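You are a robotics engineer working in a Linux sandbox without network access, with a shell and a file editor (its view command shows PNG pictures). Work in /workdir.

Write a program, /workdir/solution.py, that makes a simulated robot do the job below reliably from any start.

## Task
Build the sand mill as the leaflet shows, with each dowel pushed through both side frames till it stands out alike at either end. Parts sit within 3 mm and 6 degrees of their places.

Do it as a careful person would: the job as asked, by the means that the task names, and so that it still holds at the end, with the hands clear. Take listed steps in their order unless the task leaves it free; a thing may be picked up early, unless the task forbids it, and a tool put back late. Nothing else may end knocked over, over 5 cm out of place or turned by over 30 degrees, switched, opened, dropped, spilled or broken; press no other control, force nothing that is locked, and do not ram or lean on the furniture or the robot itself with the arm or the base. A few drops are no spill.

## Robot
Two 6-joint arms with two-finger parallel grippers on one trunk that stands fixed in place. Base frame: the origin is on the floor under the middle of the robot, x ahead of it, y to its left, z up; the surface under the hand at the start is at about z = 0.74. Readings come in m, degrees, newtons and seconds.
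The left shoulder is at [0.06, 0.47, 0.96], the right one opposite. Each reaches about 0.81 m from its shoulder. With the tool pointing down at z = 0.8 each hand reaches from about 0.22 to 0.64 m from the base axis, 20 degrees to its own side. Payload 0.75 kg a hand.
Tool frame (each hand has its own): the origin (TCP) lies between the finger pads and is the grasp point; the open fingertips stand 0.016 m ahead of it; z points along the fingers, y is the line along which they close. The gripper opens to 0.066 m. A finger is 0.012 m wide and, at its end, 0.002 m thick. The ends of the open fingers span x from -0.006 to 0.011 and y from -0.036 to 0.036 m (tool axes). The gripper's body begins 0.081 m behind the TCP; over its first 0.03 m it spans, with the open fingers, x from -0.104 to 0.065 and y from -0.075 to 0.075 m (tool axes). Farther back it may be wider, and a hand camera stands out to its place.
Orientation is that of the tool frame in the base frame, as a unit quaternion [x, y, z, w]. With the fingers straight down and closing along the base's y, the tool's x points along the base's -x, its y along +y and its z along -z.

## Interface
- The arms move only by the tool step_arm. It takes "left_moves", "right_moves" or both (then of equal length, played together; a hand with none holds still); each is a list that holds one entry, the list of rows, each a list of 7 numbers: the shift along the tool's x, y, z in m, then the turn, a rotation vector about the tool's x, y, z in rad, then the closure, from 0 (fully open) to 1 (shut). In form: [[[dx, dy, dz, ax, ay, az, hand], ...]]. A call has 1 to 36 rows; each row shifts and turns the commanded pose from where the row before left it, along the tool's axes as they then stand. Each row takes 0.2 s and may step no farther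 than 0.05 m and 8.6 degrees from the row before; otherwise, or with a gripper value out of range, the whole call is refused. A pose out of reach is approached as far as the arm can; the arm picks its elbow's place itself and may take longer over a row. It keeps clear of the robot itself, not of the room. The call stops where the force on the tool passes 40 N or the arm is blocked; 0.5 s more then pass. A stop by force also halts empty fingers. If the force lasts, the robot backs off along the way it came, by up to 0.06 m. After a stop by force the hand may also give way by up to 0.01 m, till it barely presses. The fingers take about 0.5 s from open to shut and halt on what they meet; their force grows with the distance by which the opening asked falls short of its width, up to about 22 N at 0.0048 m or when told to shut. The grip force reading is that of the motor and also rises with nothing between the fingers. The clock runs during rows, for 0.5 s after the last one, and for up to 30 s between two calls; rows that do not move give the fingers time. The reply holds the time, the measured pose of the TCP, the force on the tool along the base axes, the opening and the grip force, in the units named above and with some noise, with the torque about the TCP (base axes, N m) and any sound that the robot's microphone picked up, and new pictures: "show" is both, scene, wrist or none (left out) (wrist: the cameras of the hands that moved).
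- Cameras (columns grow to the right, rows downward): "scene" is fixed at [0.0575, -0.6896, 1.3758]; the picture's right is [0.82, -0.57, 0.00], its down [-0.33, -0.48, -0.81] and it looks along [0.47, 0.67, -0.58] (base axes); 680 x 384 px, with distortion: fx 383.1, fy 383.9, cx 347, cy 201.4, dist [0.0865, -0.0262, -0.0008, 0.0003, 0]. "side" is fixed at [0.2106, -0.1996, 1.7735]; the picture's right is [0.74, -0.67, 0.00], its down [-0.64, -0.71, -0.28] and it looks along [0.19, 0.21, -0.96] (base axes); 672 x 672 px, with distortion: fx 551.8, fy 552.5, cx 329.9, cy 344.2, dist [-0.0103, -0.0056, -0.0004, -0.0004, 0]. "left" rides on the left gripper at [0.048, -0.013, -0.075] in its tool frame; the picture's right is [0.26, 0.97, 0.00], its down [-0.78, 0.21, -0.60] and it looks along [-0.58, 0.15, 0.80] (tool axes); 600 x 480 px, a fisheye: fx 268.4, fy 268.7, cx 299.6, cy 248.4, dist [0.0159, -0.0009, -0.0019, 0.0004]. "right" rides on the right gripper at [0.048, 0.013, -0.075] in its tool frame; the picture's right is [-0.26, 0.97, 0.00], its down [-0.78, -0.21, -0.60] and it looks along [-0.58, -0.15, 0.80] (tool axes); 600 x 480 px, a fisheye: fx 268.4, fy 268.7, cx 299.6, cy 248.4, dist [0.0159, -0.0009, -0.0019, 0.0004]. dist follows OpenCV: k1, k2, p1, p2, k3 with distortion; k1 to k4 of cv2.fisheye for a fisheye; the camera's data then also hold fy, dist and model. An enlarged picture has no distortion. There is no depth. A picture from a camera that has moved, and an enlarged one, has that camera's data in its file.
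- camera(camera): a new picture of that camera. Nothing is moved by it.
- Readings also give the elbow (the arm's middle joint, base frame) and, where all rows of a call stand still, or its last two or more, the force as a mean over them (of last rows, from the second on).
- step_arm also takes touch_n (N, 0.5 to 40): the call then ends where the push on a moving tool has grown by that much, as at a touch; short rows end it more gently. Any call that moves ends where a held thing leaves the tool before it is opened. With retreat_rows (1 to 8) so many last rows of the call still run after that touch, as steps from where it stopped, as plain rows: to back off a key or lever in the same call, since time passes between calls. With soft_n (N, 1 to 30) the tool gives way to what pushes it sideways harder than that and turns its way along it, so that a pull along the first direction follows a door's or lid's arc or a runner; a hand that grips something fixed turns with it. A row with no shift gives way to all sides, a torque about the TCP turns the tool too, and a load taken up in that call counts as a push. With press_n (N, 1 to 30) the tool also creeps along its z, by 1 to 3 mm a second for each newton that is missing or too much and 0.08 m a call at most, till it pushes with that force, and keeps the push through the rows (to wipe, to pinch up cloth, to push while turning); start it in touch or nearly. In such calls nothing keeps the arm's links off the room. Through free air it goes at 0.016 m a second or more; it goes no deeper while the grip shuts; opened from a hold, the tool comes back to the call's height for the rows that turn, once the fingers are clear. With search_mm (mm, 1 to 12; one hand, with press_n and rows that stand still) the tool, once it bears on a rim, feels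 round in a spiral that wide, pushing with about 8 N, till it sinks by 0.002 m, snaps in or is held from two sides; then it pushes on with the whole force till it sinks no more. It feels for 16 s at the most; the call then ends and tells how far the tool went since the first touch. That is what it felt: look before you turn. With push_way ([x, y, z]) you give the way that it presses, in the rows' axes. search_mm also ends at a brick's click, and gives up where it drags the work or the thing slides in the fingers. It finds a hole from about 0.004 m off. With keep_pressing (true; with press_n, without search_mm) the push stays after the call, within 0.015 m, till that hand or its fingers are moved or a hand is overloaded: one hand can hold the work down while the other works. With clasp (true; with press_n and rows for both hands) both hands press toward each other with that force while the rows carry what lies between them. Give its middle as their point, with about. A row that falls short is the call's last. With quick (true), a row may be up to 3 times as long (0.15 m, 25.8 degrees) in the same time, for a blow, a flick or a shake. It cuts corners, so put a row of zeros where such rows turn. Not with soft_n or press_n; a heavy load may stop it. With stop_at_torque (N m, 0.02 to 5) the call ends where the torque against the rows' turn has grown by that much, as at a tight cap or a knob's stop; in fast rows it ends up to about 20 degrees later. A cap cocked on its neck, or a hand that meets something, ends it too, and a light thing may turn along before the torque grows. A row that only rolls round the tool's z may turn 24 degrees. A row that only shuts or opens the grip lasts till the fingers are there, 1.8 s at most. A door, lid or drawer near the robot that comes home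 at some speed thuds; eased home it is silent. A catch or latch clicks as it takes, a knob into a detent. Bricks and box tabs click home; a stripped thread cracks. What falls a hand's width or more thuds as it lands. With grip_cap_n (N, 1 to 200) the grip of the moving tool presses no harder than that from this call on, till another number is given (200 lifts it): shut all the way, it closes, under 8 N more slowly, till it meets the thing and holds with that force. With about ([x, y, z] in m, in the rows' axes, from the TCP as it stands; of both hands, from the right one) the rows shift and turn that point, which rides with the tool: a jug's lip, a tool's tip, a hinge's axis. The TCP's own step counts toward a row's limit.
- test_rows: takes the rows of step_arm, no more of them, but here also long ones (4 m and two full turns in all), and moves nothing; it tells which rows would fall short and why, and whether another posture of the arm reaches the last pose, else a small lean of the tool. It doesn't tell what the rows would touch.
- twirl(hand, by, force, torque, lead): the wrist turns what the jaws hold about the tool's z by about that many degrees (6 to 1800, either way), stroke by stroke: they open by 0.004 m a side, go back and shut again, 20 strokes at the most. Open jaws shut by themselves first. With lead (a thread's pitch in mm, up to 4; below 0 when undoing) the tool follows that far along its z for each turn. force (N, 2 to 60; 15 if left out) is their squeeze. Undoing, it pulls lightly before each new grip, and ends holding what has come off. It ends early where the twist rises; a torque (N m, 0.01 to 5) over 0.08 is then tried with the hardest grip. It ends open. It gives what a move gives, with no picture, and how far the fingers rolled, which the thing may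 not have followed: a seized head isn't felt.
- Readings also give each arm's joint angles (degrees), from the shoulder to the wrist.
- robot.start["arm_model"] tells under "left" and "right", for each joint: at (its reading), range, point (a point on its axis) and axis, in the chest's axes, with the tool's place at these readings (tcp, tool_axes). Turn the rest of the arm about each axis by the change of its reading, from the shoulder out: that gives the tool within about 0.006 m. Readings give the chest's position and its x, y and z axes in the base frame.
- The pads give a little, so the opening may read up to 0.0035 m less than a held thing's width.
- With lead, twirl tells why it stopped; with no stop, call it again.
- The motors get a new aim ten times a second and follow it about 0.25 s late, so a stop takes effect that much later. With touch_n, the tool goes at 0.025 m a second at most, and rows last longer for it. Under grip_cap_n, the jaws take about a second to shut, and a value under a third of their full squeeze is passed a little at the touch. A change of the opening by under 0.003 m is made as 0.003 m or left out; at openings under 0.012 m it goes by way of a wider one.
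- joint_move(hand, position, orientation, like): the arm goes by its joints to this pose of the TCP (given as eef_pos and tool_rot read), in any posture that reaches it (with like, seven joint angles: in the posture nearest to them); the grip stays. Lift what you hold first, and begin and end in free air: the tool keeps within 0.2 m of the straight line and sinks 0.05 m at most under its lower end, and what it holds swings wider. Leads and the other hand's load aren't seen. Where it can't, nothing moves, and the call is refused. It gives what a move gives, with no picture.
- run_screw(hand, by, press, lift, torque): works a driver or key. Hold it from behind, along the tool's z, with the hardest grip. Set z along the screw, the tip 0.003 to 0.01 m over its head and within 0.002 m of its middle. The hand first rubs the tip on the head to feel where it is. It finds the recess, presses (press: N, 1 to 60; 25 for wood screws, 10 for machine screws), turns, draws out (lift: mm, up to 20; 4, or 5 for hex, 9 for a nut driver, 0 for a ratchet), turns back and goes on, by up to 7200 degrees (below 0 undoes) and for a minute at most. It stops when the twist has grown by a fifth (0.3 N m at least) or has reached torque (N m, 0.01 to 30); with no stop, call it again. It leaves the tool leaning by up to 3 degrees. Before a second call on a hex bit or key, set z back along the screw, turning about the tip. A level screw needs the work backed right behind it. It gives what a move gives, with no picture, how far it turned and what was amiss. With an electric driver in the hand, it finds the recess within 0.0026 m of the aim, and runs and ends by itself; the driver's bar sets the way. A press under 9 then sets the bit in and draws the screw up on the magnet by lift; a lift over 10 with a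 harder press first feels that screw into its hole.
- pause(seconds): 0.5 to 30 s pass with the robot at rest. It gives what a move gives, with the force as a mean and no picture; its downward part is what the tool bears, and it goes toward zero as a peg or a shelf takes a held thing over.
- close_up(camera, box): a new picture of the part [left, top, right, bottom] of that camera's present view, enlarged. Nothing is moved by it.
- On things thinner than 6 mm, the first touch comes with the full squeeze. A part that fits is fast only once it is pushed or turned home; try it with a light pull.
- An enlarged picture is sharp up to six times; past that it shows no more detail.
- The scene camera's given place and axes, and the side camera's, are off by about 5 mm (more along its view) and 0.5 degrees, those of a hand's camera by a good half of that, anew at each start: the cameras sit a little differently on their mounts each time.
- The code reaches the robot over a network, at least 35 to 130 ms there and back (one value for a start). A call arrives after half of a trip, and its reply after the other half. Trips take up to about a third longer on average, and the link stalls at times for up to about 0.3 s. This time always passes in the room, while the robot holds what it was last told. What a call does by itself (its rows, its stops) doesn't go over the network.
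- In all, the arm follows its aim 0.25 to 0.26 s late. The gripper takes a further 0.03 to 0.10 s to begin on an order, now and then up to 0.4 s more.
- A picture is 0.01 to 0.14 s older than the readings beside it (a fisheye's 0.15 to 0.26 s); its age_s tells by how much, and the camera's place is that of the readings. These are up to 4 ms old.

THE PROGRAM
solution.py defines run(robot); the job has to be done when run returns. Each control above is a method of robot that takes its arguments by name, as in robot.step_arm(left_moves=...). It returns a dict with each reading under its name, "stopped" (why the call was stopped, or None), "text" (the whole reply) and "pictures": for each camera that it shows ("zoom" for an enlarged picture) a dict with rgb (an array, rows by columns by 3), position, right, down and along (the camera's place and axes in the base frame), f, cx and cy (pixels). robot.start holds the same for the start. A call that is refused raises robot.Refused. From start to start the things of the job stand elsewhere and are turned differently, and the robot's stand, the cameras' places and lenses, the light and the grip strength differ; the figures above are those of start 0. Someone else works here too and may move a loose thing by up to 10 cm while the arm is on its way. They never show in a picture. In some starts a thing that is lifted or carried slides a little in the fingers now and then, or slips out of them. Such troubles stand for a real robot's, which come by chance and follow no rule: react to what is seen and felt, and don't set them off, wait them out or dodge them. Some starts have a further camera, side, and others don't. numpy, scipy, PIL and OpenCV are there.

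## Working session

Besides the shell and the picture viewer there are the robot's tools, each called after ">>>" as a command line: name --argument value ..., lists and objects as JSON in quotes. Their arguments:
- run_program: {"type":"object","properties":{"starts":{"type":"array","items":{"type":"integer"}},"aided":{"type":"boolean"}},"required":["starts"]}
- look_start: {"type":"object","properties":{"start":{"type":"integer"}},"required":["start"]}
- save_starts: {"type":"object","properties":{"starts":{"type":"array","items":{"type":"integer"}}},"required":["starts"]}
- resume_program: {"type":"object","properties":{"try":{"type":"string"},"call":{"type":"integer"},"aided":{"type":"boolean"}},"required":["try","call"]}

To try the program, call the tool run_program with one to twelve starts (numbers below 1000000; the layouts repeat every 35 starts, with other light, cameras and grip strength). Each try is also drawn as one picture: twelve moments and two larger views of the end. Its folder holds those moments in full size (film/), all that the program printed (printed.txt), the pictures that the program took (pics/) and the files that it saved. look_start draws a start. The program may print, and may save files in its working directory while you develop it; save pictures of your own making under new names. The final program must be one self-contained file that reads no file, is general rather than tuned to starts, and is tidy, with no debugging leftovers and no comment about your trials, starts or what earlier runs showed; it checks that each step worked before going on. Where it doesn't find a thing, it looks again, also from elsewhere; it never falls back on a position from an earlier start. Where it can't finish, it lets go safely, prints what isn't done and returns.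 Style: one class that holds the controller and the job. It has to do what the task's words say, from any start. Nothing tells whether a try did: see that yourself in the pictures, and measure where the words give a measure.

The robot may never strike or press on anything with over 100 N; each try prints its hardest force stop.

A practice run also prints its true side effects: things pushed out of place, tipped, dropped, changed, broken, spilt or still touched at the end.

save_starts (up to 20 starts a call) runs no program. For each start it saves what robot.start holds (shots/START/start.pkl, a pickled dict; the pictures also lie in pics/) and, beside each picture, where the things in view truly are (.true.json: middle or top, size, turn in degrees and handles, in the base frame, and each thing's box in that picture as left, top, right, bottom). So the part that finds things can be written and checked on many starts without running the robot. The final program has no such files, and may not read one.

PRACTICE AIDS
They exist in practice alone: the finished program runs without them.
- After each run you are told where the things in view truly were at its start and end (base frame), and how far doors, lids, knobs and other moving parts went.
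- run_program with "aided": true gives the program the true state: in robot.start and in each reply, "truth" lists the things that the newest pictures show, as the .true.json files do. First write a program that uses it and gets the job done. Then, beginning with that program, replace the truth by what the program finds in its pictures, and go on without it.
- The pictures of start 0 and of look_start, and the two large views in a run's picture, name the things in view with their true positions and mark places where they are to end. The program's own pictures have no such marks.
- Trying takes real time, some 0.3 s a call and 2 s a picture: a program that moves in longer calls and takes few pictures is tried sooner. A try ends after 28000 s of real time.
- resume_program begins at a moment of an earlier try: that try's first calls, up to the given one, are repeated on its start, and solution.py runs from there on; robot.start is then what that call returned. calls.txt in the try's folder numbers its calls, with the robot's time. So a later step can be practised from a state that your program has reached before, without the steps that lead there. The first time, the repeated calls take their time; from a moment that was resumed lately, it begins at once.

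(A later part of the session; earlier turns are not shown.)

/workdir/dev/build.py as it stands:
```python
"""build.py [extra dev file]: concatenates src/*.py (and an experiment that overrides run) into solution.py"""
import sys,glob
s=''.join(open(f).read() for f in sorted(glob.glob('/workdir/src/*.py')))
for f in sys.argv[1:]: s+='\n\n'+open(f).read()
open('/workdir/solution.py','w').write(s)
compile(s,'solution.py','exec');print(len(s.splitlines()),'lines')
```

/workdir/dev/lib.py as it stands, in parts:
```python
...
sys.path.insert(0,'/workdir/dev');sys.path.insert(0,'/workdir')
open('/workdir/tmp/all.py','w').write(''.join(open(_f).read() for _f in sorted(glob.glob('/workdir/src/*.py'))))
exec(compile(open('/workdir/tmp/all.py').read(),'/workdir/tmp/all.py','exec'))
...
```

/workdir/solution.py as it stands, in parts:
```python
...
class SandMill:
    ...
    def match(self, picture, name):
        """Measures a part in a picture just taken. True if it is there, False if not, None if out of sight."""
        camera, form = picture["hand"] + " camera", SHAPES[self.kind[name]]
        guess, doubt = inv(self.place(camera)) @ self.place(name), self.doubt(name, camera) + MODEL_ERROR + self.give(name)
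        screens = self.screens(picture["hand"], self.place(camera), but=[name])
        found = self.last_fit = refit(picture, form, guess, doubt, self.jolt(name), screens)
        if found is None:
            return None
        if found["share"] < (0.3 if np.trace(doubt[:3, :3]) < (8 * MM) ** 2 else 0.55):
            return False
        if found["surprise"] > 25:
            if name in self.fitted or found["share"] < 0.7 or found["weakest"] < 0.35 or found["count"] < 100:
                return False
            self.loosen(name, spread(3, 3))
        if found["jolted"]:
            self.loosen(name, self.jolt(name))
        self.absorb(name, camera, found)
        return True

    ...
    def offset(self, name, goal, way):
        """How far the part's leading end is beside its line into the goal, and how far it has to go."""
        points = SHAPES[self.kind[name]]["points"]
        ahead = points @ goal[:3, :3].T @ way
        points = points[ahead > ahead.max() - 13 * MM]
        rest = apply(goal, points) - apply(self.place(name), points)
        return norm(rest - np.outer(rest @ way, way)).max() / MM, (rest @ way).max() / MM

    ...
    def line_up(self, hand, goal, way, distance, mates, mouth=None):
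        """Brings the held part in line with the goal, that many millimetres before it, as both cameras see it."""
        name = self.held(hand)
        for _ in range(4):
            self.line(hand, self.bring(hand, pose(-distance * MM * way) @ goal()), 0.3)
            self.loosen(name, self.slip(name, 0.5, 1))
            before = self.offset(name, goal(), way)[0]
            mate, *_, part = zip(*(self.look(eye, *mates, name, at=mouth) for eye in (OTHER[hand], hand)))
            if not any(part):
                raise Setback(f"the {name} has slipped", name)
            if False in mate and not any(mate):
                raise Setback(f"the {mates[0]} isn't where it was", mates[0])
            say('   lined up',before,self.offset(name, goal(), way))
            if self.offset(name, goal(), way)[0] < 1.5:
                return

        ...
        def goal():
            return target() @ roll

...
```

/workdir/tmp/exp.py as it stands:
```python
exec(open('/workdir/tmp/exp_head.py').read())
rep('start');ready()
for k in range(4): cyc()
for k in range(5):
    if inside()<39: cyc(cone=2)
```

```bash
cd /workdir && cat src/g_plan.py src/h_site.py; cat dev/harness.py
```

```text
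    # ------------------------------------------------------------ finding room

    def things(self, but=()):
        """The shapes of all that stands on the table."""
        return [(SHAPES[kind], self.place(name)) for name, kind in self.kind.items()
                if name not in but and self.parent[name] not in HANDS]

    def other_arm(self, hand, but=()):
        """The shapes of the other arm and its load."""
        load = self.held(OTHER[hand])
        return self.arm_shapes(OTHER[hand]) + ([] if load in (None, *but) else [(SHAPES[self.kind[load]], self.place(load))])

    def surroundings(self, hand=None, but=()):
        """The shapes of the furniture and the things, and, for a hand, of the other arm and its load.
        While something is still to be found, the table is taken to be filled up to its height."""
        shapes = [(FURNITURE, np.eye(4)), *self.things(but)]
        height = 190 if self.missing("frame") or not self.surveyed else 60 * bool(self.missing(*HOLDS))
        return shapes + ([(UNKNOWN, shift(z=height)), *self.other_arm(hand, but)] if hand else [])

    def obstacles(self, hand=None, but=(), more=()):
        return boxes_of([*self.surroundings(hand, but), *more])

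    def gaps(self, hand, q, boxes, opening=None):
        """For each posture, how near the arm comes to the boxes: as it is now, or empty and opened so far."""
        balls, load = hand_balls(hand, self.opening[hand] if opening is None else opening), self.held(hand)
        if load and opening is None:
            points = apply(self.local[load], SHAPES[self.kind[load]]["points"])
            balls = np.vstack([balls, np.c_[points, np.zeros(len(points))]])
        _, elbow, wrist, T = chain(q + self.offsets[hand])
        forearm = elbow[..., None, :] + np.linspace(0, 0.85, 6)[:, None] * (wrist - elbow)[..., None, :]
        points = apply(self.place(hand + " stand"), np.concatenate([apply(T, balls[:, :3]), forearm], -2))
        return (box_gaps(points, boxes) - np.r_[balls[:, 3], [0.04] * 6]).min(-1)

    def leeway(self, hand, q, opening):
        """For each posture, how much nearer to its body the robot would let the hand come. It goes by its own readings."""
        balls = hand_balls(hand, opening)
        points = apply(forward(q), balls[:, :3]) + self.shoulder[hand]
        return (box_gaps(points, boxes_of([(BODY, np.eye(4))])) - balls[:, 3]).min(-1) - 9 * MM

    def load_risk(self, hand, q):
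        """What it would cost if a load slipped in these postures: from high up, by the table's edge, or onto the mill."""
        name = self.held(hand)
        if name is None:
            return np.zeros(q.shape[:-1])
        points = apply(self.tool(hand, q) @ self.local[name], SHAPES[self.kind[name]]["points"].mean(0))
        edge = (points[..., :2] @ self.table[:, :2].T + self.table[:, 2]).max(-1)
        risk = 4 * np.clip(1 + edge / 0.1, 0, 2) ** 2 + np.maximum(points[..., 2] - TABLE_TOP, 0) * (20 if name in WHEELS else 8)
        if self.fitted:
            beside = (np.abs(apply(inv(self.place("base")), points)[..., :2]) - [0.1, 0.055]).max(-1)
            risk += 3 * np.clip(1 - beside / 0.05, 0, 1)
        return risk

    def waypoints(self, hand, ends, count):
        """Postures that a way between two might lead by: near either one, or somewhere between them."""
        tools = self.tool(hand, ends)
        up, back = np.array([(25, 0), (50, 0), (90, 0), (150, 0), (0, 50), (50, 70)]).T[..., None]
        near = (shift(z=up) @ tools @ shift(z=-back)).reshape(-1, 4, 4)
        share = np.clip(self.dice.uniform(-0.4, 1.4, (2, count, 1)), 0, 1)
        mixed = ends[0] + share[0] * (ends[1] - ends[0])
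        mixed += self.dice.normal(0, 1, (count, 6)) * self.dice.uniform(0, 1, (count, 1)) * [20, 10, 15, 15, 15, 30] * DEG
        places = tools[0, :3, 3] + share[1] * (tools[1] - tools[0])[:3, 3] + self.dice.normal(0, 0.06, (count, 3)) * [1, 1, 0]
        places[:, 2] += self.dice.uniform(0, 0.25, count)
        turned = pose(places, self.tool(hand, mixed)[:, :3, :3])
        mixed[:, 1] -= self.dice.uniform(5, 50, count) * DEG
        nodes = np.vstack([self.joints(hand, np.concatenate([near, turned])), mixed[:count // 2], PARKED[hand]])
        return nodes[np.isfinite(strain(nodes))]

    def route(self, hand, goal, rounds=3):
        """Postures to go by, so that the arm keeps its distance all the way; None if none are found.
        Close to either end it may be about as near to a thing as it is there."""
        ends, groups = np.array([self.q[hand], goal]), {}
        for shape in self.surroundings(hand):
            room = self.gaps(hand, ends, boxes_of([shape])).clip(max=CLEARANCE + 2 * MM)
            groups.setdefault(tuple(room // (4 * MM)), []).append(shape)
        tools, groups = self.tool(hand, ends), [(boxes, self.gaps(hand, ends, boxes)) for boxes in map(boxes_of, groups.values())]

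        def clear(q):
            apart = norm((self.tool(hand, q)[:, None] - tools)[..., :3, :] @ [0.05, 0.05, 0.05, 1])
            return np.all([*(self.gaps(hand, q, boxes) > (room - give + slope * apart).min(1).clip(max=clearance)
                             for boxes, room in groups),
                           self.load_risk(hand, q) < self.load_risk(hand, ends).max() + daring,
                           wrist_reach(q) > min(wrist_reach(ends).min(), 0.07) - 0.01], 0)

        for count, give, slope, clearance, daring in ROUTE_ROUNDS[:rounds]:
            nodes = self.waypoints(hand, ends, count)
            nodes = np.vstack([ends, nodes[clear(nodes)]])
            lengths, middles = (np.abs(nodes - nodes[:, None]) * [3, 3, 2, 1, 1, 1]).max(-1) + 0.5, (nodes + nodes[:, None]) / 2
            risk, centres = self.load_risk(hand, middles), forward(middles)[..., :3, 3]
            costs = lengths * (1 + risk + (risk.diagonal() + risk.diagonal()[:, None]) / 2)
            places = centres.diagonal().T
            samples, checked = np.float32([centres, (centres + places) / 2, (centres + places[:, None]) / 2]), set()
            for _ in range(count):
                distances, before = dijkstra(costs, indices=1, return_predecessors=True)
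                if np.isinf(distances[0]):
                    break
                stops = [0]
                while stops[-1] != 1:
                    stops.append(before[stops[-1]])
                legs = {*zip(stops, stops[1:])}
                for a, b in legs - checked:
                    path = between(nodes[a], nodes[b], int(lengths[a, b] * 12))
                    blocked = path[~clear(path)]
                    if len(blocked):
                        # Other legs that lead past the same place are likely to be blocked too.
                        near = norm(samples - np.float32(forward(blocked[len(blocked) // 2])[:3, 3])).min(0)
                        costs *= 1 + 0.5 * np.exp(-(near / 0.05) ** 2)
                        costs[a, b] = costs[b, a] = np.inf
                    else:
                        checked.add((a, b))
                if legs <= checked:
                    return nodes[stops[1:]]
        return None

    def efforts(self, hand, tools, widths, extra, boxes, away):
        """The cost of working at each tool pose: with open fingers from behind, and laden along `away`."""
        backs = tools @ shift(z=-np.array([0, 20, 60]).reshape((3,) + (1,) * (tools.ndim - 2)))
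        q = self.joints(hand, np.concatenate([backs, (pose(backing(tools, away)) @ tools)[None]]))
        cost = strain(q).mean(0) + extra + 0.6 * (1 + tools[..., 2, 2])
        cost[~(np.abs(q - q[0]).max((0, -1)) < 40 * DEG) | (backs[2, ..., 2, 3] < TABLE_TOP + 0.02)] = np.inf
        for posture in self.shunned[hand]:
            cost += 5 * np.exp(-np.nan_to_num(np.abs(q - posture)[..., :5].max(-1).min(0) / (15 * DEG)) ** 2)
        cost[cost > np.sort(cost, None)[:1500][-1]] = np.inf
        widths = np.broadcast_to(widths, cost.shape)
        for width in np.unique(widths[np.isfinite(cost)]):
            some = np.isfinite(cost) & (widths == width)
            opening = min(width + SLACK, FULL_OPENING)
            gap = np.minimum(self.gaps(hand, q[:, some], boxes, opening).min(0), self.leeway(hand, q[:2, some], opening).min(0))
            cost[some] += np.where(gap > -2 * MM, 2 * np.maximum(1 - gap / (6 * MM), 0) ** 2 + 8 * (gap < 0.5 * MM), np.inf)
        return cost

    def scatter(self, hand, tools):
        """A cost for the finest work: the straighter the elbow, the less exactly the arm comes to rest."""
        return 6 * np.nan_to_num(np.maximum(75 * DEG - self.joints(hand, tools)[..., 2], 0) / (30 * DEG)) ** 2

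    def worth(self, name, targets, away, hands=HANDS, extra=0):
        """For each hand and hold, the cost of putting the part at the best of these targets."""
        kind = self.kind[name]
        holds, boxes = HOLDS[kind], self.obstacles(but=[name])
        tools = targets[:, None, None] @ symmetries(kind)[:, None] @ holds["tool"]
        extra = np.reshape(extra, (-1, 1, 1)) + holds["cost"]
        return {hand: self.efforts(hand, tools, holds["width"], extra + (0 if hand in hands else np.inf), boxes, away)
                .min((0, 1)) for hand in HANDS}

    def passes(self, kind, giver, tool, width, value):
        """The cost of each hold (symmetry by hold) for the hand that takes over from one at that tool pose."""
        holds, boxes = HOLDS[kind], boxes_of(hand_shapes(giver, tool, width + SLACK))
        tools = symmetries(kind, 15)[:, None] @ holds["tool"]
        cost = np.zeros(tools.shape[:2]) + value + holds["cost"] / 2
        for j in np.flatnonzero(np.isfinite(value)):
            balls = hand_balls(OTHER[giver], min(holds["width"][j] + SLACK, FULL_OPENING))
            gap = (box_gaps(apply(tools[:, j], balls[:, :3]), boxes) - balls[:, 3]).min(-1)
            cost[:, j] += np.where(gap > 12 * MM, 4 + 2 * np.maximum(1 - gap / 0.05, 0), np.inf)
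        return cost

    def with_passes(self, kind, value, rounds):
        """The worth of each hold if the part may be passed from hand to hand first."""
        holds = HOLDS[kind]
        for _ in range(rounds):
            value = {hand: np.minimum(value[hand], holds["cost"] + [self.passes(kind, hand, tool, width, value[OTHER[hand]]).min()
                                                                    for tool, width in zip(holds["tool"], holds["width"])])
                     for hand in HANDS}
        return value

    def best_grasp(self, name, value, hands):
        """The cost, the hand, the hold and the tool's pose (in the part's axes), and how far that is askew."""
        kind = self.kind[name]
        holds, boxes = HOLDS[kind], self.obstacles()
        best = (np.inf, None, None, None, None)
        for skew in range(0, 37, 6):
            if best[0] < skew ** 2 / 12 + min((value[hand].min() for hand in hands), default=0):
                break
            reaches = holds["width"] / 2 * np.sin(skew * DEG) < 16.5 - holds["pad"][:, 2] / MM
            penalty = np.where(reaches, skew ** 2 / 12, np.inf)
            askew = pose(holds["pad"]) @ about(0, sorted({skew, -skew}))[:, None] @ pose(-holds["pad"])
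            grasps = (symmetries(kind)[:, None] @ holds["tool"])[:, None] @ askew
            for hand in hands:
                cost = self.efforts(hand, self.place(name) @ grasps, holds["width"], value[hand] + penalty, boxes, LIFT * Z)
                i, k, j = np.unravel_index(cost.argmin(), cost.shape)
                if cost[i, k, j] < best[0]:
                    best = (cost[i, k, j], hand, j, grasps[i, k, j], askew[k, j])
        return best

    # ------------------------------------------------------------ the building site

    def at_hand(self, wheel, hand):
        """Whether that hand can pick the wheel up by its discs, as it has to be held in the mill."""
        value = {hand: np.where(np.arange(len(HOLDS[wheel]["cost"])) == 0, 0, np.inf)}
        return self.best_grasp(wheel, value, [hand])[0] < 5

    def push_plan(self, site, hole, hands, boxes):
        """The best way to push a dowel into that hole with the base at that pose, while the other hand braces:
        the cost, the pushing hand, the way that it pushes, and the room that both hands need."""
        braces, openings, extra = BRACES["pin" in hole]
        best = (np.inf, None, None, [])
        for hand, turn in product(hands, about(2, [0, 180])):
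            way = (site @ turn)[:3, 1]
            tools = site @ shift(HOLES[hole][0], 0, HOLES[hole][1]) @ turn @ about(1, range(0, 360, 15)) @ PUSHING
            costs = self.efforts(hand, tools, 10, self.scatter(hand, tools) / 2, boxes, 0.1 * way)
            cost, tool = np.sort(costs)[:2].mean(), tools[costs.argmin()]
            if cost < best[0]:
                room = [shape for back in (0, 0.035, 0.07, 0.1) for shape in hand_shapes(hand, pose(-back * way) @ tool, 24)]
                tools = site @ turn @ shift(y=5) @ braces
                costs = self.efforts(OTHER[hand], tools, openings - SLACK, extra, joined(boxes, boxes_of(room)), 0 * Z)
                room += hand_shapes(OTHER[hand], tools[costs.argmin()], openings[costs.argmin()])
                best = min(best, (cost + np.sort(costs)[:2].mean() / 2, hand, way, room), key=lambda plan: plan[0])
        return best

    def site_cost(self, site, holder, boxes, limit):
        """How hard the dowels are to put in with the base at that pose, and the room that the hands need for it."""
        total, room = 0, []
        for hole, (x, z) in HOLES.items():
            cost, _, _, shapes = self.push_plan(site, hole, [OTHER[holder]] if "axle" in hole else HANDS, boxes)
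            if "axle" in hole:
                tools = site @ shift(x, 0, z) @ symmetries("red") @ HOLDS["red"]["tool"][0]
                cost += np.sort(self.efforts(holder, tools, 38, self.scatter(holder, tools), boxes, 0.1 * Z))[:2].mean()
            total, room = total + cost, room + shapes
            if total > limit:
                break
        return total, room

    def choose_site(self):
        """The pose for the base at which both hands can work well, with the least to be moved out of the way."""
        x, y, turn = np.meshgrid(np.arange(280, 481, 15), np.arange(-180, 181, 15), np.arange(0, 360, 15))
        sites = np.concatenate([self.place("base") @ about(2, [0, 180]),
                                shift(x.ravel(), y.ravel(), TABLE_TOP / MM + 18) @ about(2, turn.ravel())])
        fixed = self.things(["base", *self.standing()])
        rim = apply(sites, np.array([(x, y, -12) for x in range(-100, 101, 25) for y in (-55, 0, 55)]) * MM)
        gap = box_gaps(rim, boxes_of(fixed)).min(1)
        extra = 3 + 3 * np.maximum(1 - gap / 0.06, 0) ** 2
        extra[:2] -= 3
        extra[2:][((gap < 0.015) | ~within(self.table, rim, 0.005).all(1))[2:]] = np.inf
        for name in self.standing():
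            extra += 1.5 * (box_gaps(rim, boxes_of([(SHAPES[name], self.place(name))])).min(1) < 0.04)
        sites, extra = sites[np.isfinite(extra)], extra[np.isfinite(extra)]

        def ease(hand, hole, tools, care):
            tools = (sites @ shift(HOLES[hole][0], 0, HOLES[hole][1]))[:, None] @ tools
            return (strain(self.joints(hand, tools)) + 0.6 * (1 + tools[..., 2, 2]) + care * self.scatter(hand, tools)).min(1)

        ends = (about(2, [[0], [180]]) @ about(1, range(-45, 46, 15)) @ PUSHING).reshape(-1, 4, 4)
        tops = (about(2, [[0], [180]]) @ about(1, range(-30, 31, 15)) @ HOLDS["red"]["tool"][0]).reshape(-1, 4, 4)
        extra = np.array([extra + sum(2 * (not self.at_hand(wheel, holder)) for wheel in WHEELS) for holder in HANDS])
        bounds = extra + [sum(ease(holder, hole, tops, 1) + ease(OTHER[holder], hole, ends, 0.5)
                              for hole in ("low axle", "high axle")) for holder in HANDS]
        best, tried = (np.inf, None, None, None), 0
        for h, k in zip(*np.unravel_index(np.argsort(bounds, None), bounds.shape)):
            if bounds[h, k] + 0.7 > best[0] or (tried > 300 and best[0] < bounds[h, k] + 8):
                break
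            mill = [(SHAPES["base"], sites[k]), *((SHAPES["frame"], sites[k] @ shift(y=y)) for y in (-25, 25))]
            poses, sizes = boxes_of([(SHAPES[self.kind[name]], self.place(name)) for name in self.kind
                                     if name not in ("base", *self.standing(), *NAMES["frame"])] + [(FURNITURE, np.eye(4))])
            boxes = joined((poses, sizes + 8 * MM * (sizes > 0)), boxes_of(mill))
            cost, room = self.site_cost(sites[k], HANDS[h], boxes, best[0] - extra[h, k])
            tried += 1
            if cost + extra[h, k] < best[0]:
                best = (cost + extra[h, k], sites[k], HANDS[h], room)
        say('SITE',round(best[0],1),best[1] is not None and mmdeg(best[1])[[0,1,5]],best[2],'tried',tried,'of',np.isfinite(bounds).sum())
        if best[1] is None:
            raise Setback("there is no room to build the mill")
        _, self.site, self.holder, room = best
        self.reserved = [*room, (SITE, self.site)]
        self.orient_base(self.site)

    def clear_site(self):
        """Moves the parts aside that stand where the mill or the hands will be."""
        for name in self.standing():
            if box_gaps(apply(self.place(name), SHAPES[name]["points"]), boxes_of(self.reserved)).min() < 0.01:
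                self.put_aside(name, self.holder if name in WHEELS else None)

    def place_base(self):
        for _ in range(4):
            if self.parent["base"] is None:
                self.choose_site()
                self.clear_site()
                if np.allclose(self.site, self.place("base"), atol=0.01):
                    return
                self.review()
                self.clear_site()
            x, y, turn = np.array(np.meshgrid((0, -8, 8), (0, -8, 8), (0, -5, 5))).reshape(3, -1)
            self.move("base", self.site @ shift(x, y) @ about(2, turn), 0.3 * (np.abs(x) + np.abs(y) + np.abs(turn)))
        raise Setback("the base doesn't come to a good place")
import pickle, os, sys, time, json, traceback
sys.path[:0]=['/workdir','/workdir/dev']
exec(open('/workdir/dev/truth.py').read())
np.set_printoptions(precision=2,suppress=True,linewidth=200)
def mmdeg(T): return np.round(log(T)/np.r_[[MM]*3,[DEG]*3],1)
class Spy:
    def __init__(s,r): s.r=r;s.start=r.start;s.Refused=r.Refused;s.n=0;s.pic=0;s.t=0;s.truth=[]
    known=[];over=False
    def dog(s,truth):
        for x in truth:
            same=[y for y in s.known if y['name']==x['name']];d=[np.abs(np.subtract(x['centre'],y['centre'])).max() for y in same]
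            if x['name'] in('leaflet',) or x['centre'][2]>0.95 or (d and min(d)<0.0025): continue
            if WATCH and d and min(d)<0.02: s.known.remove(same[int(np.argmin(d))]);say('  MOVED',x['name'],same[int(np.argmin(d))]['centre'],'->',x['centre'],x.get('tilt'))
            s.known.append(x)
    def __getattr__(s,k):
        f=getattr(s.r,k)
        def g(**a):
            if s.t>LIMIT and not s.over: s.over=True;raise Failure('dev time limit')
            s.n+=1;out=f(**a);s.t=out.get('t',s.t)
            if out.get('pictures'): s.pic+=1;s.truth=out.get('truth',[])
            if k=='step_arm' and WATCH: s.dog(s.r.camera(camera='scene').get('truth') or [])
            else: s.dog(out.get('truth') or [])
            if k in('step_arm','joint_move'):
                extra=[l for l in out['text'].split('\n') if not l.startswith(('t:','left_','right_','chest','truth','left joints','right joints')) and l.strip()]
                if extra or out['stopped']: say('  TEXT',out['stopped'],' | '.join(extra)[:300])
            return out
        return g
LIMIT=3200
WATCH=os.path.exists('/workdir/tmp/watch')
LOG=open('log.txt','w');SPY=None;MATCHES=[]
def say(*a):
    print(f'[{SPY.n} {SPY.t:.0f}s]',*a,file=LOG,flush=True)
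def wrap(name,after=None):
    f=getattr(SandMill,name)
    def g(self,*a,**k):
        say(name,*[x for x in a if isinstance(x,(str,int,np.integer,list))and len(str(x))<60]);t=time.process_time()
        out=f(self,*a,**k)
        if after: after(self,out,*a,**k)
        return out
    setattr(SandMill,name,g)
def state(self,out,hand,*a,**k):
    say('   ->',hand,'tcp',self.place(hand)[:3,3]/MM,'open %.1f'%self.opening[hand],'F',self.reply[hand+'_ft_force'],'grip',self.reply[hand+'_finger_force'])
for _n in('go','watch','pick','check_hold','let_go','hand_over','fetch','line_up','push_home','nudge','brace','settle','examine','move','seat','axle','pin','put_aside','survey','find','review','recover','withdraw','clear_site','place_base','finish','resume','pull_out','take_up','gauge','survey_anew','check_seat','lay_down','empty_hands','step_aside'): wrap(_n)
for _n in('grip','press'): wrap(_n,state)
_trim=SandMill.trim
def trim(self,hand,T,*a,**k):
    d=mmdeg(inv(T)@self.place(hand));_trim(self,hand,T,*a,**k);say('  trim',hand,d,'->',mmdeg(inv(T)@self.place(hand)))
SandMill.trim=trim
_match=SandMill.match
def match(self,picture,name):
    cam=picture['hand']+' camera';guess=inv(self.place(cam))@self.place(name);doubt=self.doubt(name,cam)+MODEL_ERROR
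    screens=self.screens(picture['hand'],self.place(cam),but=[name])
    jolt=self.jolt(name);out=_match(self,picture,name);f=self.last_fit
    MATCHES.append(dict(pic=picture['number'],name=name,kind=self.kind[name],guess=guess,doubt=doubt,jolt=jolt,out=out,pose=f and f['pose'],
        screens=[(next(k for k,v in FORMS.items() if v['solids'] is s),T,m) for s,T,m in screens]))
    say(f"  m{len(MATCHES)-1} p{picture['number']} {picture['hand'][0]}{'' if picture.get('model')=='fisheye' else 'z'} {name}: {out}",*([f"{'WIDE' if f.get('jolted') else ''} sh {f['share']:.2f}/{f['weakest']:.2f} n {f['count']} sur {f.get('surprise',0):.0f}",mmdeg(inv(guess)@f['pose'])] if f else []))
    return out
SandMill.match=match
PICS={}
_develop=SandMill.develop
def develop(self,hand,picture):
    out=_develop(self,hand,picture);out['number']=SPY.pic
    PICS[SPY.pic]={k:v for k,v in picture.items() if k!='rgb'}|{'table':self.table_tone[hand],'hand':hand,'eye':self.place(hand+' camera')}
    return out
SandMill.develop=develop
FORMS=dict(SHAPES,f1=FINGERS[1],f2=FINGERS[-1],pl=PALMS['left'],pr=PALMS['right'],link=LINK)
SERVO=[]
_send=SandMill.send
def send(self,aims,**k):
    before=dict(self.q);_send(self,aims,**k)
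    for h,p in aims.items(): SERVO.append(dict(n=SPY.n,hand=h,q0=before[h],q1=self.q[h],aims=backward(p),load=self.held(h),by=[f.name for f in traceback.extract_stack() if f.name in('trim','line','go','press','set_opening','send','play')][0]))
SandMill.send=send
def save(m,tag):
    pickle.dump(({k:v for k,v in m.__dict__.items() if k not in('robot','last_fit','fitted','lens','reply')}|{'fitted':list(m.fitted)},SPY.n,tag),open(f'state_{tag}.pkl','wb'));say('SAVED',tag)
def start_number(): return int(os.getcwd().split('start')[-1].split('_')[0])
def begin(robot):
    global SPY
    SPY=Spy(robot);SPY.dog(robot.start.get('truth') or [])
    if robot.start['t']>0:
        d,SPY.n,tag=pickle.load(open(open('/workdir/tmp/resume.txt').read().strip(),'rb'))
        m=SandMill.__new__(SandMill);m.shunned={h:[] for h in HANDS};m.__dict__.update(d);m.robot=SPY;m.take(robot.start)
        return m,tag
    return SandMill(SPY),None
def steps(m,tag,todo):
    names=[n for n,_ in todo]
    try:
        for n,f in todo[names.index(tag)+1 if tag else 0:]:
            f();save(m,n)
    except Exception as e:
        print('FAILED',repr(e));say(traceback.format_exc())
    pickle.dump(MATCHES,open('matches.pkl','wb'));pickle.dump(SERVO,open('servo.pkl','wb'))
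def truth_init(m):
    import tools_layout
    d=os.getcwd();os.chdir('/workdir');P=true_parts(tools_layout.things(int(d.split('start')[-1].split('_')[0])%35));os.chdir(d);n={}
    for kind,T in P:
        n[kind]=n.get(kind,0)+1
        m.add(kind+(f' {n[kind]}' if kind in('frame','dowel','red') else ''),None,T,spread((1,1,.3),(.3,.3,1)),kind)

def status(m):
    B=inv(m.place('base'));out=[]
    for n,k in m.kind.items():
        if m.carried_by(m.parent[n],'base'):
            T=B@m.place(n);out.append(f"{n} {np.round(T[:3,3]/MM,1)}"+(f" lean {-np.degrees(T[1,2]):.1f}" if k=='frame' else ''))
    say('STATUS',*out)
    if 'truth' not in m.robot.start: return
    t=m.robot.camera(camera='scene').get('truth') or [];b=[x for x in t if x['name']=='mill base']
    if b:
        Bt=inv(pose(b[0]['centre'])@about(2,b[0]['yaw'])@shift(z=9))
        say('TRUTH',*[f"{x['name'][-5:]} {np.round(apply(Bt,x['centre'])/MM)}"+(f" t{x['tilt']}" if 'frame' in x['name'] else '') for x in t if x is not b[0] and 'tray' not in x['name'] and np.abs(apply(Bt,x['centre'])[:2]).max()<.08])

def fed(m,hand,stalls,lags,left):
    name,wheel=m.held(hand),m.held(OTHER[hand]);G=m.fitted[name]();w=G[:3,1];s=np.cross(w,Z);s*=np.sign(s[0]);A=np.array([s,w,Z]);D=m.place(name)
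    f=lambda v:'['+' '.join('%.1f'%x for x in v)+']'
    near=sorted(m.frames,key=lambda n:m.place(n)[:3,3]@w);sg=np.sign(w@m.place('base')[:3,1])
    say('   FED',stalls,lags,'left %.1f'%left,'d',f(A@(D-G)[:3,3]/MM),f((A@D[:3,1])[::2]/DEG),'w',wheel and f(A@(m.place(wheel)-G)[:3,3]/MM),'l',f([m.lean(n)*sg for n in near]),'b',f(mmdeg(m.place('base'))[[0,1,5]]),'s',*[f(m.surplus[h]/DEG) for h in (hand,OTHER[hand]) if h in m.surplus],lifted(m,near[0]))
def lifted(m,frame):
    f=next((x for x in MATCHES[::-1][:8] if x['name']==frame and x['out']),None)
    return f and 'up %.1f tip %.1f'%tuple(mmdeg(inv(f['guess'])@f['pose'])[[2,4]])
```

```bash
cd /workdir && cat > dev/final.py <<'E'
"""final.py: builds the tidy, self-contained solution.py from src/*.py"""
import glob,re,ast,sys
s=''.join(open(f).read() for f in sorted(glob.glob('/workdir/src/*.py')))
lines=[l for l in s.split('\n') if not re.match(r'\s*(say\(|status\(self\)|fed\()',l)]
s='\n'.join(lines).replace('self.last_fit = ','').replace('            before = self.offset(name, goal(), way)[0]\n','')
out=sys.argv[1] if len(sys.argv)>1 else '/workdir/solution.py'
tree=ast.parse(s)
# unused or undefined names
import builtins
top={n.name for n in tree.body if isinstance(n,(ast.FunctionDef,ast.ClassDef))}
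for n in tree.body:
    if isinstance(n,ast.Assign): top|={x.id for t in n.targets for x in ast.walk(t) if isinstance(x,ast.Name)}
    if isinstance(n,(ast.Import,ast.ImportFrom)): top|={(a.asname or a.name) for a in n.names}
loads=[x.id for x in ast.walk(tree) if isinstance(x,ast.Name) and isinstance(x.ctx,ast.Load)]
print('unused top:',sorted(top-set(loads)))
attrs=[x.attr for x in ast.walk(tree) if isinstance(x,ast.Attribute) and isinstance(x.ctx,ast.Load)]
for c in tree.body:
    fs=[c] if isinstance(c,ast.FunctionDef) else [f for f in c.body if isinstance(f,ast.FunctionDef)] if isinstance(c,ast.ClassDef) else []
    for f in fs:
        if isinstance(c,ast.ClassDef) and f.name not in attrs and f.name!='__init__': print('unused method',f.name)
        st={x.id for x in ast.walk(f) if isinstance(x,ast.Name) and isinstance(x.ctx,ast.Store)}|{a.arg for x in ast.walk(f) if isinstance(x,ast.arguments) for a in x.args+([x.vararg] if x.vararg else [])}|{x.name for x in ast.walk(f) if isinstance(x,(ast.FunctionDef,ast.ExceptHandler)) and x is not f and x.name}
        ld={x.id for x in ast.walk(f) if isinstance(x,ast.Name) and isinstance(x.ctx,ast.Load)}
        if st-ld-{'_','self'}: print('unused in',f.name,st-ld-{'_','self'})
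        if ld-st-top-set(dir(builtins)): print('UNDEFINED in',f.name,ld-st-top-set(dir(builtins)))
stores={x.attr for x in ast.walk(tree) if isinstance(x,ast.Attribute) and isinstance(x.ctx,ast.Store)}
print('unused attrs:',stores-set(attrs))
open(out,'w').write(s)
print(len(s.splitlines()),'lines, longest',max(map(len,s.splitlines())),'over 130:',sum(len(l)>130 for l in s.splitlines()))
E
python3 dev/final.py && export OMP_NUM_THREADS=1 && time python3 -c "import solution" && grep -n "say\|truth\|pickle\|open(" solution.py | head; cat dev/dry.py | head -30
```

```text
unused top: ['run']
UNDEFINED in turned {'sides'}
UNDEFINED in look {'at', 'close'}
unused attrs: set()
2860 lines, longest 139 over 130: 5
538:    (of all, and of those that fix the worst-found direction), their number and middle, and what they alone say
1460:        Gives the evidence, the pose, and what verify says of each part."""
"""dry.py LAYOUT.. : the whole job with perfect arms and eyes; env DROP=p drops loads at random"""
import os,sys,traceback,collections
LINES=[]
def say(*a): LINES.append(' '.join(map(str,a)))
exec(open('/workdir/dev/lib.py').read())
np.set_printoptions(precision=1,suppress=True)
def status(m): pass
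def fed(*a): pass
DROP=float(os.environ.get('DROP',0))
class Robot(FakeRobot):
    class Refused(Exception): pass
    def pause(s,seconds): return None
class Dry(SandMill):
    def init(m,s):
        m.N=collections.Counter();m.rng=np.random.default_rng(s);m.notes=[];m.width={};n={};m.truth={}
        P=true_parts(layout_things(s%35));kinds=[k for k,_ in P]
        if 'rack' not in kinds:
            F=[T for k,T in P if k=='frame'];P.append(('rack',pose(np.r_[(F[0]+F[1])[:2,3]/2,.74],F[0][:3,:3])))
        if 'prop' not in kinds: P.append(('prop',dict(P)['deck']@shift(z=-12)))
        for kind,T in P:
            n[kind]=n.get(kind,0)+1
            if kind=='red': kind=WHEELS[(n[kind]+s)%2]
            m.add(kind+(f' {n[kind]}' if kind in NAMES else ''),None,T,spread(.5,.5),kind)
        pts=np.vstack([apply(m.place(k),SHAPES[m.kind[k]]['points']) for k in m.kind])
        x0=min(.25,pts[:,0].min()-.015);y0=min(-.58,pts[:,1].min()-.03);y1=max(.58,pts[:,1].max()+.03)
        m.table=ConvexHull([(x,y) for x in(x0,.95) for y in(y0,y1)]).equations;m.surveyed=True
        m.add('leaflet',None,shift(pts[:,0].max()/MM+30,m.rng.uniform(-100,100),750),spread(1,1),'leaflet')
        m.reply={h+k:0 for h in HANDS for k in('_ft_force',)}
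        for h in HANDS: m.put(h,PARKED[h])
        if s>=35:
real	0m0.670s
user	0m0.555s
sys	0m0.052s
```

```bash
cd /workdir && cp -r src src_bak_2345 && ls runs/069_start107 | head -30; ls runs | tail -12; df -h /workdir | tail -1; export OMP_NUM_THREADS=1 OPENBLAS_NUM_THREADS=1; python3 dev/build.py >/dev/null; timeout 200 python3 dev/dry.py 20 2>&1 | tail -3; python3 dev/final.py | tail -1
```

```text
calls.txt
film
film.png
log.txt
matches.pkl
pics
pics.pkl
printed.txt
servo.pkl
solution.py
state_1115_recover.pkl
state_1191_recover.pkl
state_1244_survey.pkl
state_131_seat.pkl
state_1350_recover.pkl
state_1439_seat.pkl
state_1580_pin.pkl
state_1742_pin.pkl
state_1781_seat.pkl
state_180_seat.pkl
state_1823_seat.pkl
state_21_survey.pkl
state_224_seat.pkl
state_397_axle.pkl
state_631_axle.pkl
state_87_place_base.pkl
state_975_recover.pkl
067_start97
067_start98
068_start96
069_start100
069_start101
069_start102
069_start104
069_start105
069_start106
069_start107
069_start99
070_start107
/dev/vda        252G   16G   66G  20% /
20 ok r [400 -75 -15] t1011 laden753 risk881 cpu47 aside:sieve aside:red BASE tray#44 frame 1#8 >do140 e68/83 >do103 e71/90 >do125 >do143 e53/119 >do106 e54/102
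2860 lines, longest 139 over 130: 5
```

>>> run_program --starts '[1000,1001,1002,1003,1004,1005,1006,1007]'

```text
start 1000: the program ran to its end; ended at 1475 s after 1086 calls; force stops 0; side effects: none; picture: runs/071_start1000/film.png
truly, at the start (base frame, m): mill base middle [0.479, -0.077, 0.749], turned -12.0 degrees; catch tray middle [0.608, 0.103, 0.753], turned 106.0 degrees; side frame middle [0.524, 0.225, 0.836], turned -90.0 degrees; side frame middle [0.47, 0.225, 0.836], turned -90.0 degrees; paddle wheel middle [0.265, -0.163, 0.768], turned 66.0 degrees; paddle wheel middle [0.397, -0.208, 0.768], turned -55.0 degrees; dowel middle [0.269, -0.286, 0.755], turned -86.0 degrees; dowel middle [0.272, -0.33, 0.755], turned -86.0 degrees; dowel middle [0.275, -0.373, 0.755], turned -86.0 degrees; dowel middle [0.279, -0.417, 0.755], turned -86.0 degrees; top deck middle [0.537, -0.357, 0.755], turned -85.0 degrees; sand hopper middle [0.388, 0.383, 0.762], turned -47.0 degrees; sand sieve middle [0.244, -0.013, 0.75], turned -116.0 degrees; wheel cradle middle [0.405, -0.322, 0.745], turned -90.0 degrees; dowel rest middle [0.274, -0.351, 0.748], turned -86.0 degrees; deck rest middle [0.537, -0.357, 0.746], turned -85.0 degrees
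truly, at the end (base frame, m): mill base middle [0.412, -0.081, 0.749], turned -15.0 degrees; catch tray middle [0.411, -0.081, 0.759], turned 165.0 degrees; side frame middle [0.405, -0.105, 0.836], turned -15.0 degrees; side frame middle [0.418, -0.057, 0.836], turned -15.0 degrees; paddle wheel middle [0.434, -0.088, 0.811], turned -15.0 degrees; paddle wheel middle [0.386, -0.076, 0.851], turned -15.0 degrees; dowel middle [0.435, -0.086, 0.812], turned -15.0 degrees; dowel middle [0.386, -0.075, 0.852], turned -15.0 degrees; dowel middle [0.482, -0.102, 0.909], turned 164.0 degrees; dowel middle [0.34, -0.062, 0.909], turned -15.0 degrees; top deck middle [0.411, -0.081, 0.901], turned -15.0 degrees; sand hopper middle [0.397, -0.077, 0.912], turned 3.0 degrees; sand sieve middle [0.397, -0.078, 0.937], turned -1.0 degrees; dowel rest middle [0.273, -0.353, 0.748], turned -86.0 degrees
The sand mill is built.

start 1001: the program ran to its end; ended at 1658 s after 1193 calls; force stops 0; side effects: none; picture: runs/071_start1001/film.png
truly, at the start (base frame, m): mill base middle [0.398, 0.152, 0.749], turned 84.0 degrees; catch tray middle [0.366, -0.048, 0.753], turned -54.0 degrees; side frame middle [0.586, 0.254, 0.836], turned -85.0 degrees; side frame middle [0.532, 0.249, 0.836], turned -85.0 degrees; paddle wheel middle [0.417, -0.461, 0.768], turned 22.0 degrees; paddle wheel middle [0.483, -0.069, 0.768], turned 114.0 degrees; dowel middle [0.322, -0.208, 0.755], turned -77.0 degrees; dowel middle [0.332, -0.251, 0.755], turned -77.0 degrees; dowel middle [0.341, -0.294, 0.755], turned -77.0 degrees; dowel middle [0.351, -0.337, 0.755], turned -77.0 degrees; top deck middle [0.559, -0.298, 0.755], turned -98.0 degrees; sand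 hopper middle [0.368, 0.381, 0.762], turned -175.0 degrees; sand sieve middle [0.578, -0.068, 0.75], turned 57.0 degrees; dowel rest middle [0.337, -0.272, 0.748], turned -77.0 degrees; wheel cradle middle [0.455, -0.32, 0.745], turned -90.0 degrees; deck rest middle [0.559, -0.298, 0.746], turned -98.0 degrees
truly, at the end (base frame, m): mill base middle [0.358, 0.109, 0.749], turned -1.0 degrees; catch tray middle [0.358, 0.108, 0.759], turned -1.0 degrees; side frame middle [0.357, 0.083, 0.836], turned 179.0 degrees; side frame middle [0.358, 0.133, 0.836], turned 179.0 degrees; paddle wheel middle [0.334, 0.11, 0.811], turned -2.0 degrees; paddle wheel middle [0.384, 0.106, 0.851], turned -2.0 degrees; dowel middle [0.334, 0.109, 0.812], turned 178.0 degrees; dowel middle [0.384, 0.107, 0.852], turned 178.0 degrees; dowel middle [0.284, 0.112, 0.909], turned 178.0 degrees; dowel middle [0.432, 0.107, 0.909], turned 179.0 degrees; top deck middle [0.358, 0.108, 0.901], turned 179.0 degrees; sand hopper middle [0.371, 0.108, 0.912], turned 73.0 degrees; sand sieve middle [0.371, 0.107, 0.937], turned 101.0 degrees
Setback: the tray isn't where it was
Setback: the fingers missed the tray
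The sand mill is built.

start 1002: the program ran to its end; ended at 1581 s after 1137 calls; force stops 0; side effects: none; picture: runs/071_start1002/film.png
truly, at the start (base frame, m): mill base middle [0.506, -0.006, 0.749], turned -157.0 degrees; catch tray middle [0.353, 0.166, 0.753], turned -108.0 degrees; side frame middle [0.555, 0.293, 0.836], turned -117.0 degrees; side frame middle [0.507, 0.318, 0.836], turned -117.0 degrees; paddle wheel middle [0.633, -0.182, 0.768], turned 167.0 degrees; paddle wheel middle [0.411, -0.128, 0.769], turned 85.0 degrees; dowel middle [0.268, -0.233, 0.755], turned -92.0 degrees; dowel middle [0.266, -0.277, 0.755], turned -92.0 degrees; dowel middle [0.265, -0.321, 0.755], turned -92.0 degrees; dowel middle [0.264, -0.365, 0.755], turned -92.0 degrees; top deck middle [0.53, -0.249, 0.755], turned -91.0 degrees; sand hopper middle [0.286, -0.077, 0.762], turned -26.0 degrees; sand sieve middle [0.29, 0.39, 0.75], turned -64.0 degrees; frame rack middle [0.531, 0.305, 0.749], turned -117.0 degrees; wheel cradle middle [0.403, -0.244, 0.745], turned -82.0 degrees; dowel rest middle [0.266, -0.298, 0.748], turned -92.0 degrees
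truly, at the end (base frame, m): mill base middle [0.32, -0.027, 0.749], turned -166.0 degrees; catch tray middle [0.321, -0.028, 0.759], turned -166.0 degrees; side frame middle [0.326, -0.052, 0.836], turned 14.0 degrees; side frame middle [0.314, -0.003, 0.836], turned 14.0 degrees; paddle wheel middle [0.344, -0.022, 0.811], turned 14.0 degrees; paddle wheel middle [0.295, -0.032, 0.851], turned 15.0 degrees; dowel middle [0.343, -0.021, 0.812], turned -166.0 degrees; dowel middle [0.295, -0.034, 0.852], turned 15.0 degrees; dowel middle [0.392, -0.009, 0.909], turned -166.0 degrees; dowel middle [0.248, -0.045, 0.909], turned 15.0 degrees; top deck middle [0.32, -0.028, 0.901], turned 14.0 degrees; sand hopper middle [0.306, -0.031, 0.912], turned -42.0 degrees; sand sieve middle [0.306, -0.032, 0.937], turned 0.0 degrees
Setback: the arm stopped in row 17 (left hand): the held thing left the tool; the commanded pose is now the measured one
The sand mill is built.

start 1003: the program ran to its end; ended at 1423 s after 985 calls; force stops 0; side effects: none; picture: runs/071_start1003/film.png
truly, at the start (base frame, m): mill base middle [0.469, -0.035, 0.749], turned -96.0 degrees; catch tray middle [0.621, 0.108, 0.753], turned 51.0 degrees; side frame middle [0.495, 0.238, 0.836], turned -86.0 degrees; side frame middle [0.441, 0.234, 0.836], turned -86.0 degrees; paddle wheel middle [0.608, -0.04, 0.768], turned -21.0 degrees; paddle wheel middle [0.585, -0.154, 0.768], turned 14.0 degrees; dowel middle [0.359, -0.212, 0.755], turned -104.0 degrees; dowel middle [0.348, -0.255, 0.755], turned -104.0 degrees; dowel middle [0.338, -0.298, 0.755], turned -104.0 degrees; dowel middle [0.327, -0.34, 0.755], turned -104.0 degrees; top deck middle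 [0.558, -0.368, 0.755], turned -86.0 degrees; sand hopper middle [0.345, 0.343, 0.762], turned 12.0 degrees; sand sieve middle [0.35, -0.114, 0.75], turned -11.0 degrees; dowel rest middle [0.343, -0.276, 0.748], turned -104.0 degrees; wheel cradle middle [0.455, -0.32, 0.745], turned -90.0 degrees; frame rack middle [0.468, 0.236, 0.749], turned -86.0 degrees
truly, at the end (base frame, m): mill base middle [0.368, -0.07, 0.749], turned -14.0 degrees; catch tray middle [0.368, -0.071, 0.759], turned -14.0 degrees; side frame middle [0.362, -0.094, 0.836], turned -14.0 degrees; side frame middle [0.374, -0.046, 0.836], turned -14.0 degrees; paddle wheel middle [0.391, -0.077, 0.811], turned -14.0 degrees; paddle wheel middle [0.343, -0.066, 0.851], turned -14.0 degrees; dowel middle [0.392, -0.076, 0.812], turned 166.0 degrees; dowel middle [0.343, -0.065, 0.852], turned -14.0 degrees; dowel middle [0.44, -0.089, 0.909], turned 166.0 degrees; dowel middle [0.296, -0.054, 0.909], turned -14.0 degrees; top deck middle [0.369, -0.07, 0.901], turned -14.0 degrees; sand hopper middle [0.356, -0.066, 0.912], turned 33.0 degrees; sand sieve middle [0.356, -0.066, 0.937], turned -73.0 degrees
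Setback: the yellow isn't where it was
The sand mill is built.

start 1004: the program ran to its end; ended at 1805 s after 1316 calls; force stops 0; side effects: none; picture: runs/071_start1004/film.png
truly, at the start (base frame, m): mill base middle [0.424, 0.116, 0.749], turned 80.0 degrees; catch tray middle [0.3, 0.058, 0.753], turned -102.0 degrees; side frame middle [0.66, 0.351, 0.836], turned -80.0 degrees; side frame middle [0.607, 0.342, 0.836], turned -80.0 degrees; paddle wheel middle [0.453, -0.335, 0.768], turned -94.0 degrees; paddle wheel middle [0.445, -0.063, 0.768], turned 146.0 degrees; dowel middle [0.334, -0.131, 0.755], turned -86.0 degrees; dowel middle [0.337, -0.175, 0.755], turned -86.0 degrees; dowel middle [0.341, -0.219, 0.755], turned -86.0 degrees; dowel middle [0.344, -0.263, 0.755], turned -86.0 degrees; top deck middle [0.561, -0.188, 0.755], turned -93.0 degrees; sand hopper middle [0.567, 0.122, 0.762], turned -107.0 degrees; sand sieve middle [0.308, 0.313, 0.75], turned -37.0 degrees; dowel rest middle [0.339, -0.197, 0.748], turned -86.0 degrees; wheel cradle middle [0.455, -0.17, 0.745], turned -90.0 degrees; deck rest middle [0.561, -0.188, 0.746], turned -93.0 degrees
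truly, at the end (base frame, m): mill base middle [0.371, 0.084, 0.749], turned -1.0 degrees; catch tray middle [0.371, 0.084, 0.759], turned 179.0 degrees; side frame middle [0.371, 0.059, 0.836], turned -1.0 degrees; side frame middle [0.371, 0.109, 0.836], turned -1.0 degrees; paddle wheel middle [0.395, 0.085, 0.811], turned -1.0 degrees; paddle wheel middle [0.345, 0.086, 0.851], turned 179.0 degrees; dowel middle [0.395, 0.084, 0.812], turned 179.0 degrees; dowel middle [0.345, 0.084, 0.852], turned 179.0 degrees; dowel middle [0.445, 0.084, 0.909], turned -1.0 degrees; dowel middle [0.297, 0.083, 0.909], turned 179.0 degrees; top deck middle [0.371, 0.084, 0.901], turned -1.0 degrees; sand hopper middle [0.358, 0.084, 0.912], turned -62.0 degrees; sand sieve middle [0.358, 0.084, 0.937], turned 148.0 degrees
Setback: the base isn't where it was
The sand mill is built.

start 1005: the program ran to its end; ended at 1457 s after 1015 calls; force stops 0; side effects: none; picture: runs/071_start1005/film.png
truly, at the start (base frame, m): mill base middle [0.384, 0.073, 0.749], turned -91.0 degrees; catch tray middle [0.254, 0.306, 0.753], turned 84.0 degrees; side frame middle [0.552, 0.352, 0.836], turned -114.0 degrees; side frame middle [0.502, 0.374, 0.836], turned -114.0 degrees; paddle wheel middle [0.536, 0.034, 0.768], turned -172.0 degrees; paddle wheel middle [0.263, -0.037, 0.768], turned -41.0 degrees; dowel middle [0.3, -0.143, 0.755], turned -90.0 degrees; dowel middle [0.301, -0.187, 0.755], turned -90.0 degrees; dowel middle [0.301, -0.231, 0.755], turned -90.0 degrees; dowel middle [0.301, -0.275, 0.755], turned -90.0 degrees; top deck middle [0.563, -0.247, 0.755], turned -65.0 degrees; sand hopper middle [0.274, 0.197, 0.762], turned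 4.0 degrees; sand sieve middle [0.379, 0.298, 0.75], turned 48.0 degrees; dowel rest middle [0.301, -0.208, 0.748], turned -90.0 degrees; wheel cradle middle [0.405, -0.22, 0.745], turned -90.0 degrees; deck rest middle [0.563, -0.247, 0.746], turned -65.0 degrees
truly, at the end (base frame, m): mill base middle [0.373, 0.094, 0.749], turned -150.0 degrees; catch tray middle [0.373, 0.093, 0.759], turned -150.0 degrees; side frame middle [0.385, 0.072, 0.836], turned 30.0 degrees; side frame middle [0.361, 0.116, 0.836], turned 30.0 degrees; paddle wheel middle [0.393, 0.107, 0.811], turned -150.0 degrees; paddle wheel middle [0.35, 0.083, 0.851], turned 30.0 degrees; dowel middle [0.393, 0.107, 0.812], turned -150.0 degrees; dowel middle [0.35, 0.082, 0.852], turned -150.0 degrees; dowel middle [0.437, 0.131, 0.909], turned 30.0 degrees; dowel middle [0.309, 0.057, 0.909], turned -150.0 degrees; top deck middle [0.373, 0.094, 0.901], turned 30.0 degrees; sand hopper middle [0.361, 0.087, 0.912], turned 82.0 degrees; sand sieve middle [0.361, 0.087, 0.937], turned -58.0 degrees
The sand mill is built.

start 1006: the program ran to its end; ended at 1612 s after 1074 calls; force stops 0; side effects: none; picture: runs/071_start1006/film.png
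truly, at the start (base frame, m): mill base middle [0.457, 0.046, 0.749], turned 99.0 degrees; catch tray middle [0.271, 0.216, 0.753], turned -100.0 degrees; side frame middle [0.428, 0.337, 0.836], turned -85.0 degrees; side frame middle [0.375, 0.332, 0.836], turned -85.0 degrees; paddle wheel middle [0.3, -0.049, 0.768], turned 137.0 degrees; paddle wheel middle [0.45, -0.139, 0.768], turned -83.0 degrees; dowel middle [0.23, -0.187, 0.755], turned -81.0 degrees; dowel middle [0.237, -0.23, 0.755], turned -81.0 degrees; dowel middle [0.244, -0.274, 0.755], turned -81.0 degrees; dowel middle [0.25, -0.317, 0.755], turned -81.0 degrees; top deck middle [0.449, -0.301, 0.755], turned -95.0 degrees; sand hopper middle [0.209, 0.135, 0.762], turned 13.0 degrees; sand sieve middle [0.295, 0.076, 0.75], turned 9.0 degrees; wheel cradle middle [0.355, -0.27, 0.745], turned -90.0 degrees; deck rest middle [0.449, -0.301, 0.746], turned -95.0 degrees; dowel rest middle [0.24, -0.251, 0.748], turned -81.0 degrees
truly, at the end (base frame, m): mill base middle [0.296, -0.056, 0.749], turned -14.0 degrees; catch tray middle [0.296, -0.057, 0.759], turned -14.0 degrees; side frame middle [0.29, -0.08, 0.836], turned -14.0 degrees; side frame middle [0.302, -0.032, 0.836], turned -14.0 degrees; paddle wheel middle [0.319, -0.063, 0.811], turned 166.0 degrees; paddle wheel middle [0.27, -0.052, 0.851], turned 166.0 degrees; dowel middle [0.319, -0.062, 0.812], turned -14.0 degrees; dowel middle [0.271, -0.051, 0.852], turned -14.0 degrees; dowel middle [0.368, -0.072, 0.909], turned 167.0 degrees; dowel middle [0.224, -0.038, 0.909], turned -14.0 degrees; top deck middle [0.296, -0.056, 0.901], turned -14.0 degrees; sand hopper middle [0.283, -0.052, 0.912], turned 139.0 degrees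; sand sieve middle [0.282, -0.053, 0.937], turned -66.0 degrees
Setback: the yellow isn't where it was
The sand mill is built.

start 1007: the program ran to its end; ended at 1277 s after 940 calls; force stops 0; side effects: none; picture: runs/071_start1007/film.png
truly, at the start (base frame, m): mill base middle [0.388, 0.041, 0.749], turned -34.0 degrees; catch tray middle [0.58, 0.092, 0.753], turned 115.0 degrees; side frame middle [0.426, 0.378, 0.836], turned -91.0 degrees; side frame middle [0.372, 0.378, 0.836], turned -91.0 degrees; paddle wheel middle [0.568, -0.051, 0.768], turned -156.0 degrees; paddle wheel middle [0.41, -0.369, 0.768], turned 149.0 degrees; dowel middle [0.279, -0.184, 0.755], turned -83.0 degrees; dowel middle [0.284, -0.228, 0.755], turned -83.0 degrees; dowel middle [0.289, -0.272, 0.755], turned -83.0 degrees; dowel middle [0.294, -0.315, 0.755], turned -83.0 degrees; top deck middle [0.529, -0.24, 0.755], turned -96.0 degrees; sand hopper middle [0.3, 0.417, 0.762], turned 86.0 degrees; sand sieve middle [0.357, 0.227, 0.75], turned 121.0 degrees; dowel rest middle [0.287, -0.249, 0.748], turned -83.0 degrees; wheel cradle middle [0.405, -0.22, 0.745], turned -90.0 degrees; deck rest middle [0.529, -0.24, 0.746], turned -96.0 degrees
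truly, at the end (base frame, m): mill base middle [0.306, -0.032, 0.749], turned 0.0 degrees; catch tray middle [0.306, -0.032, 0.759], turned 180.0 degrees; side frame middle [0.306, -0.057, 0.836], turned 0.0 degrees; side frame middle [0.306, -0.007, 0.836], turned 0.0 degrees; paddle wheel middle [0.33, -0.033, 0.811], turned 180.0 degrees; paddle wheel middle [0.28, -0.033, 0.851], turned 180.0 degrees; dowel middle [0.33, -0.031, 0.812], turned 180.0 degrees; dowel middle [0.28, -0.032, 0.852], turned 180.0 degrees; dowel middle [0.38, -0.034, 0.909], turned 180.0 degrees; dowel middle [0.232, -0.031, 0.909], turned 0.0 degrees; top deck middle [0.306, -0.032, 0.901], turned 0.0 degrees; sand hopper middle [0.292, -0.031, 0.912], turned 155.0 degrees; sand sieve middle [0.292, -0.03, 0.937], turned -169.0 degrees
Setback: the base isn't where it was
The sand mill is built.
```

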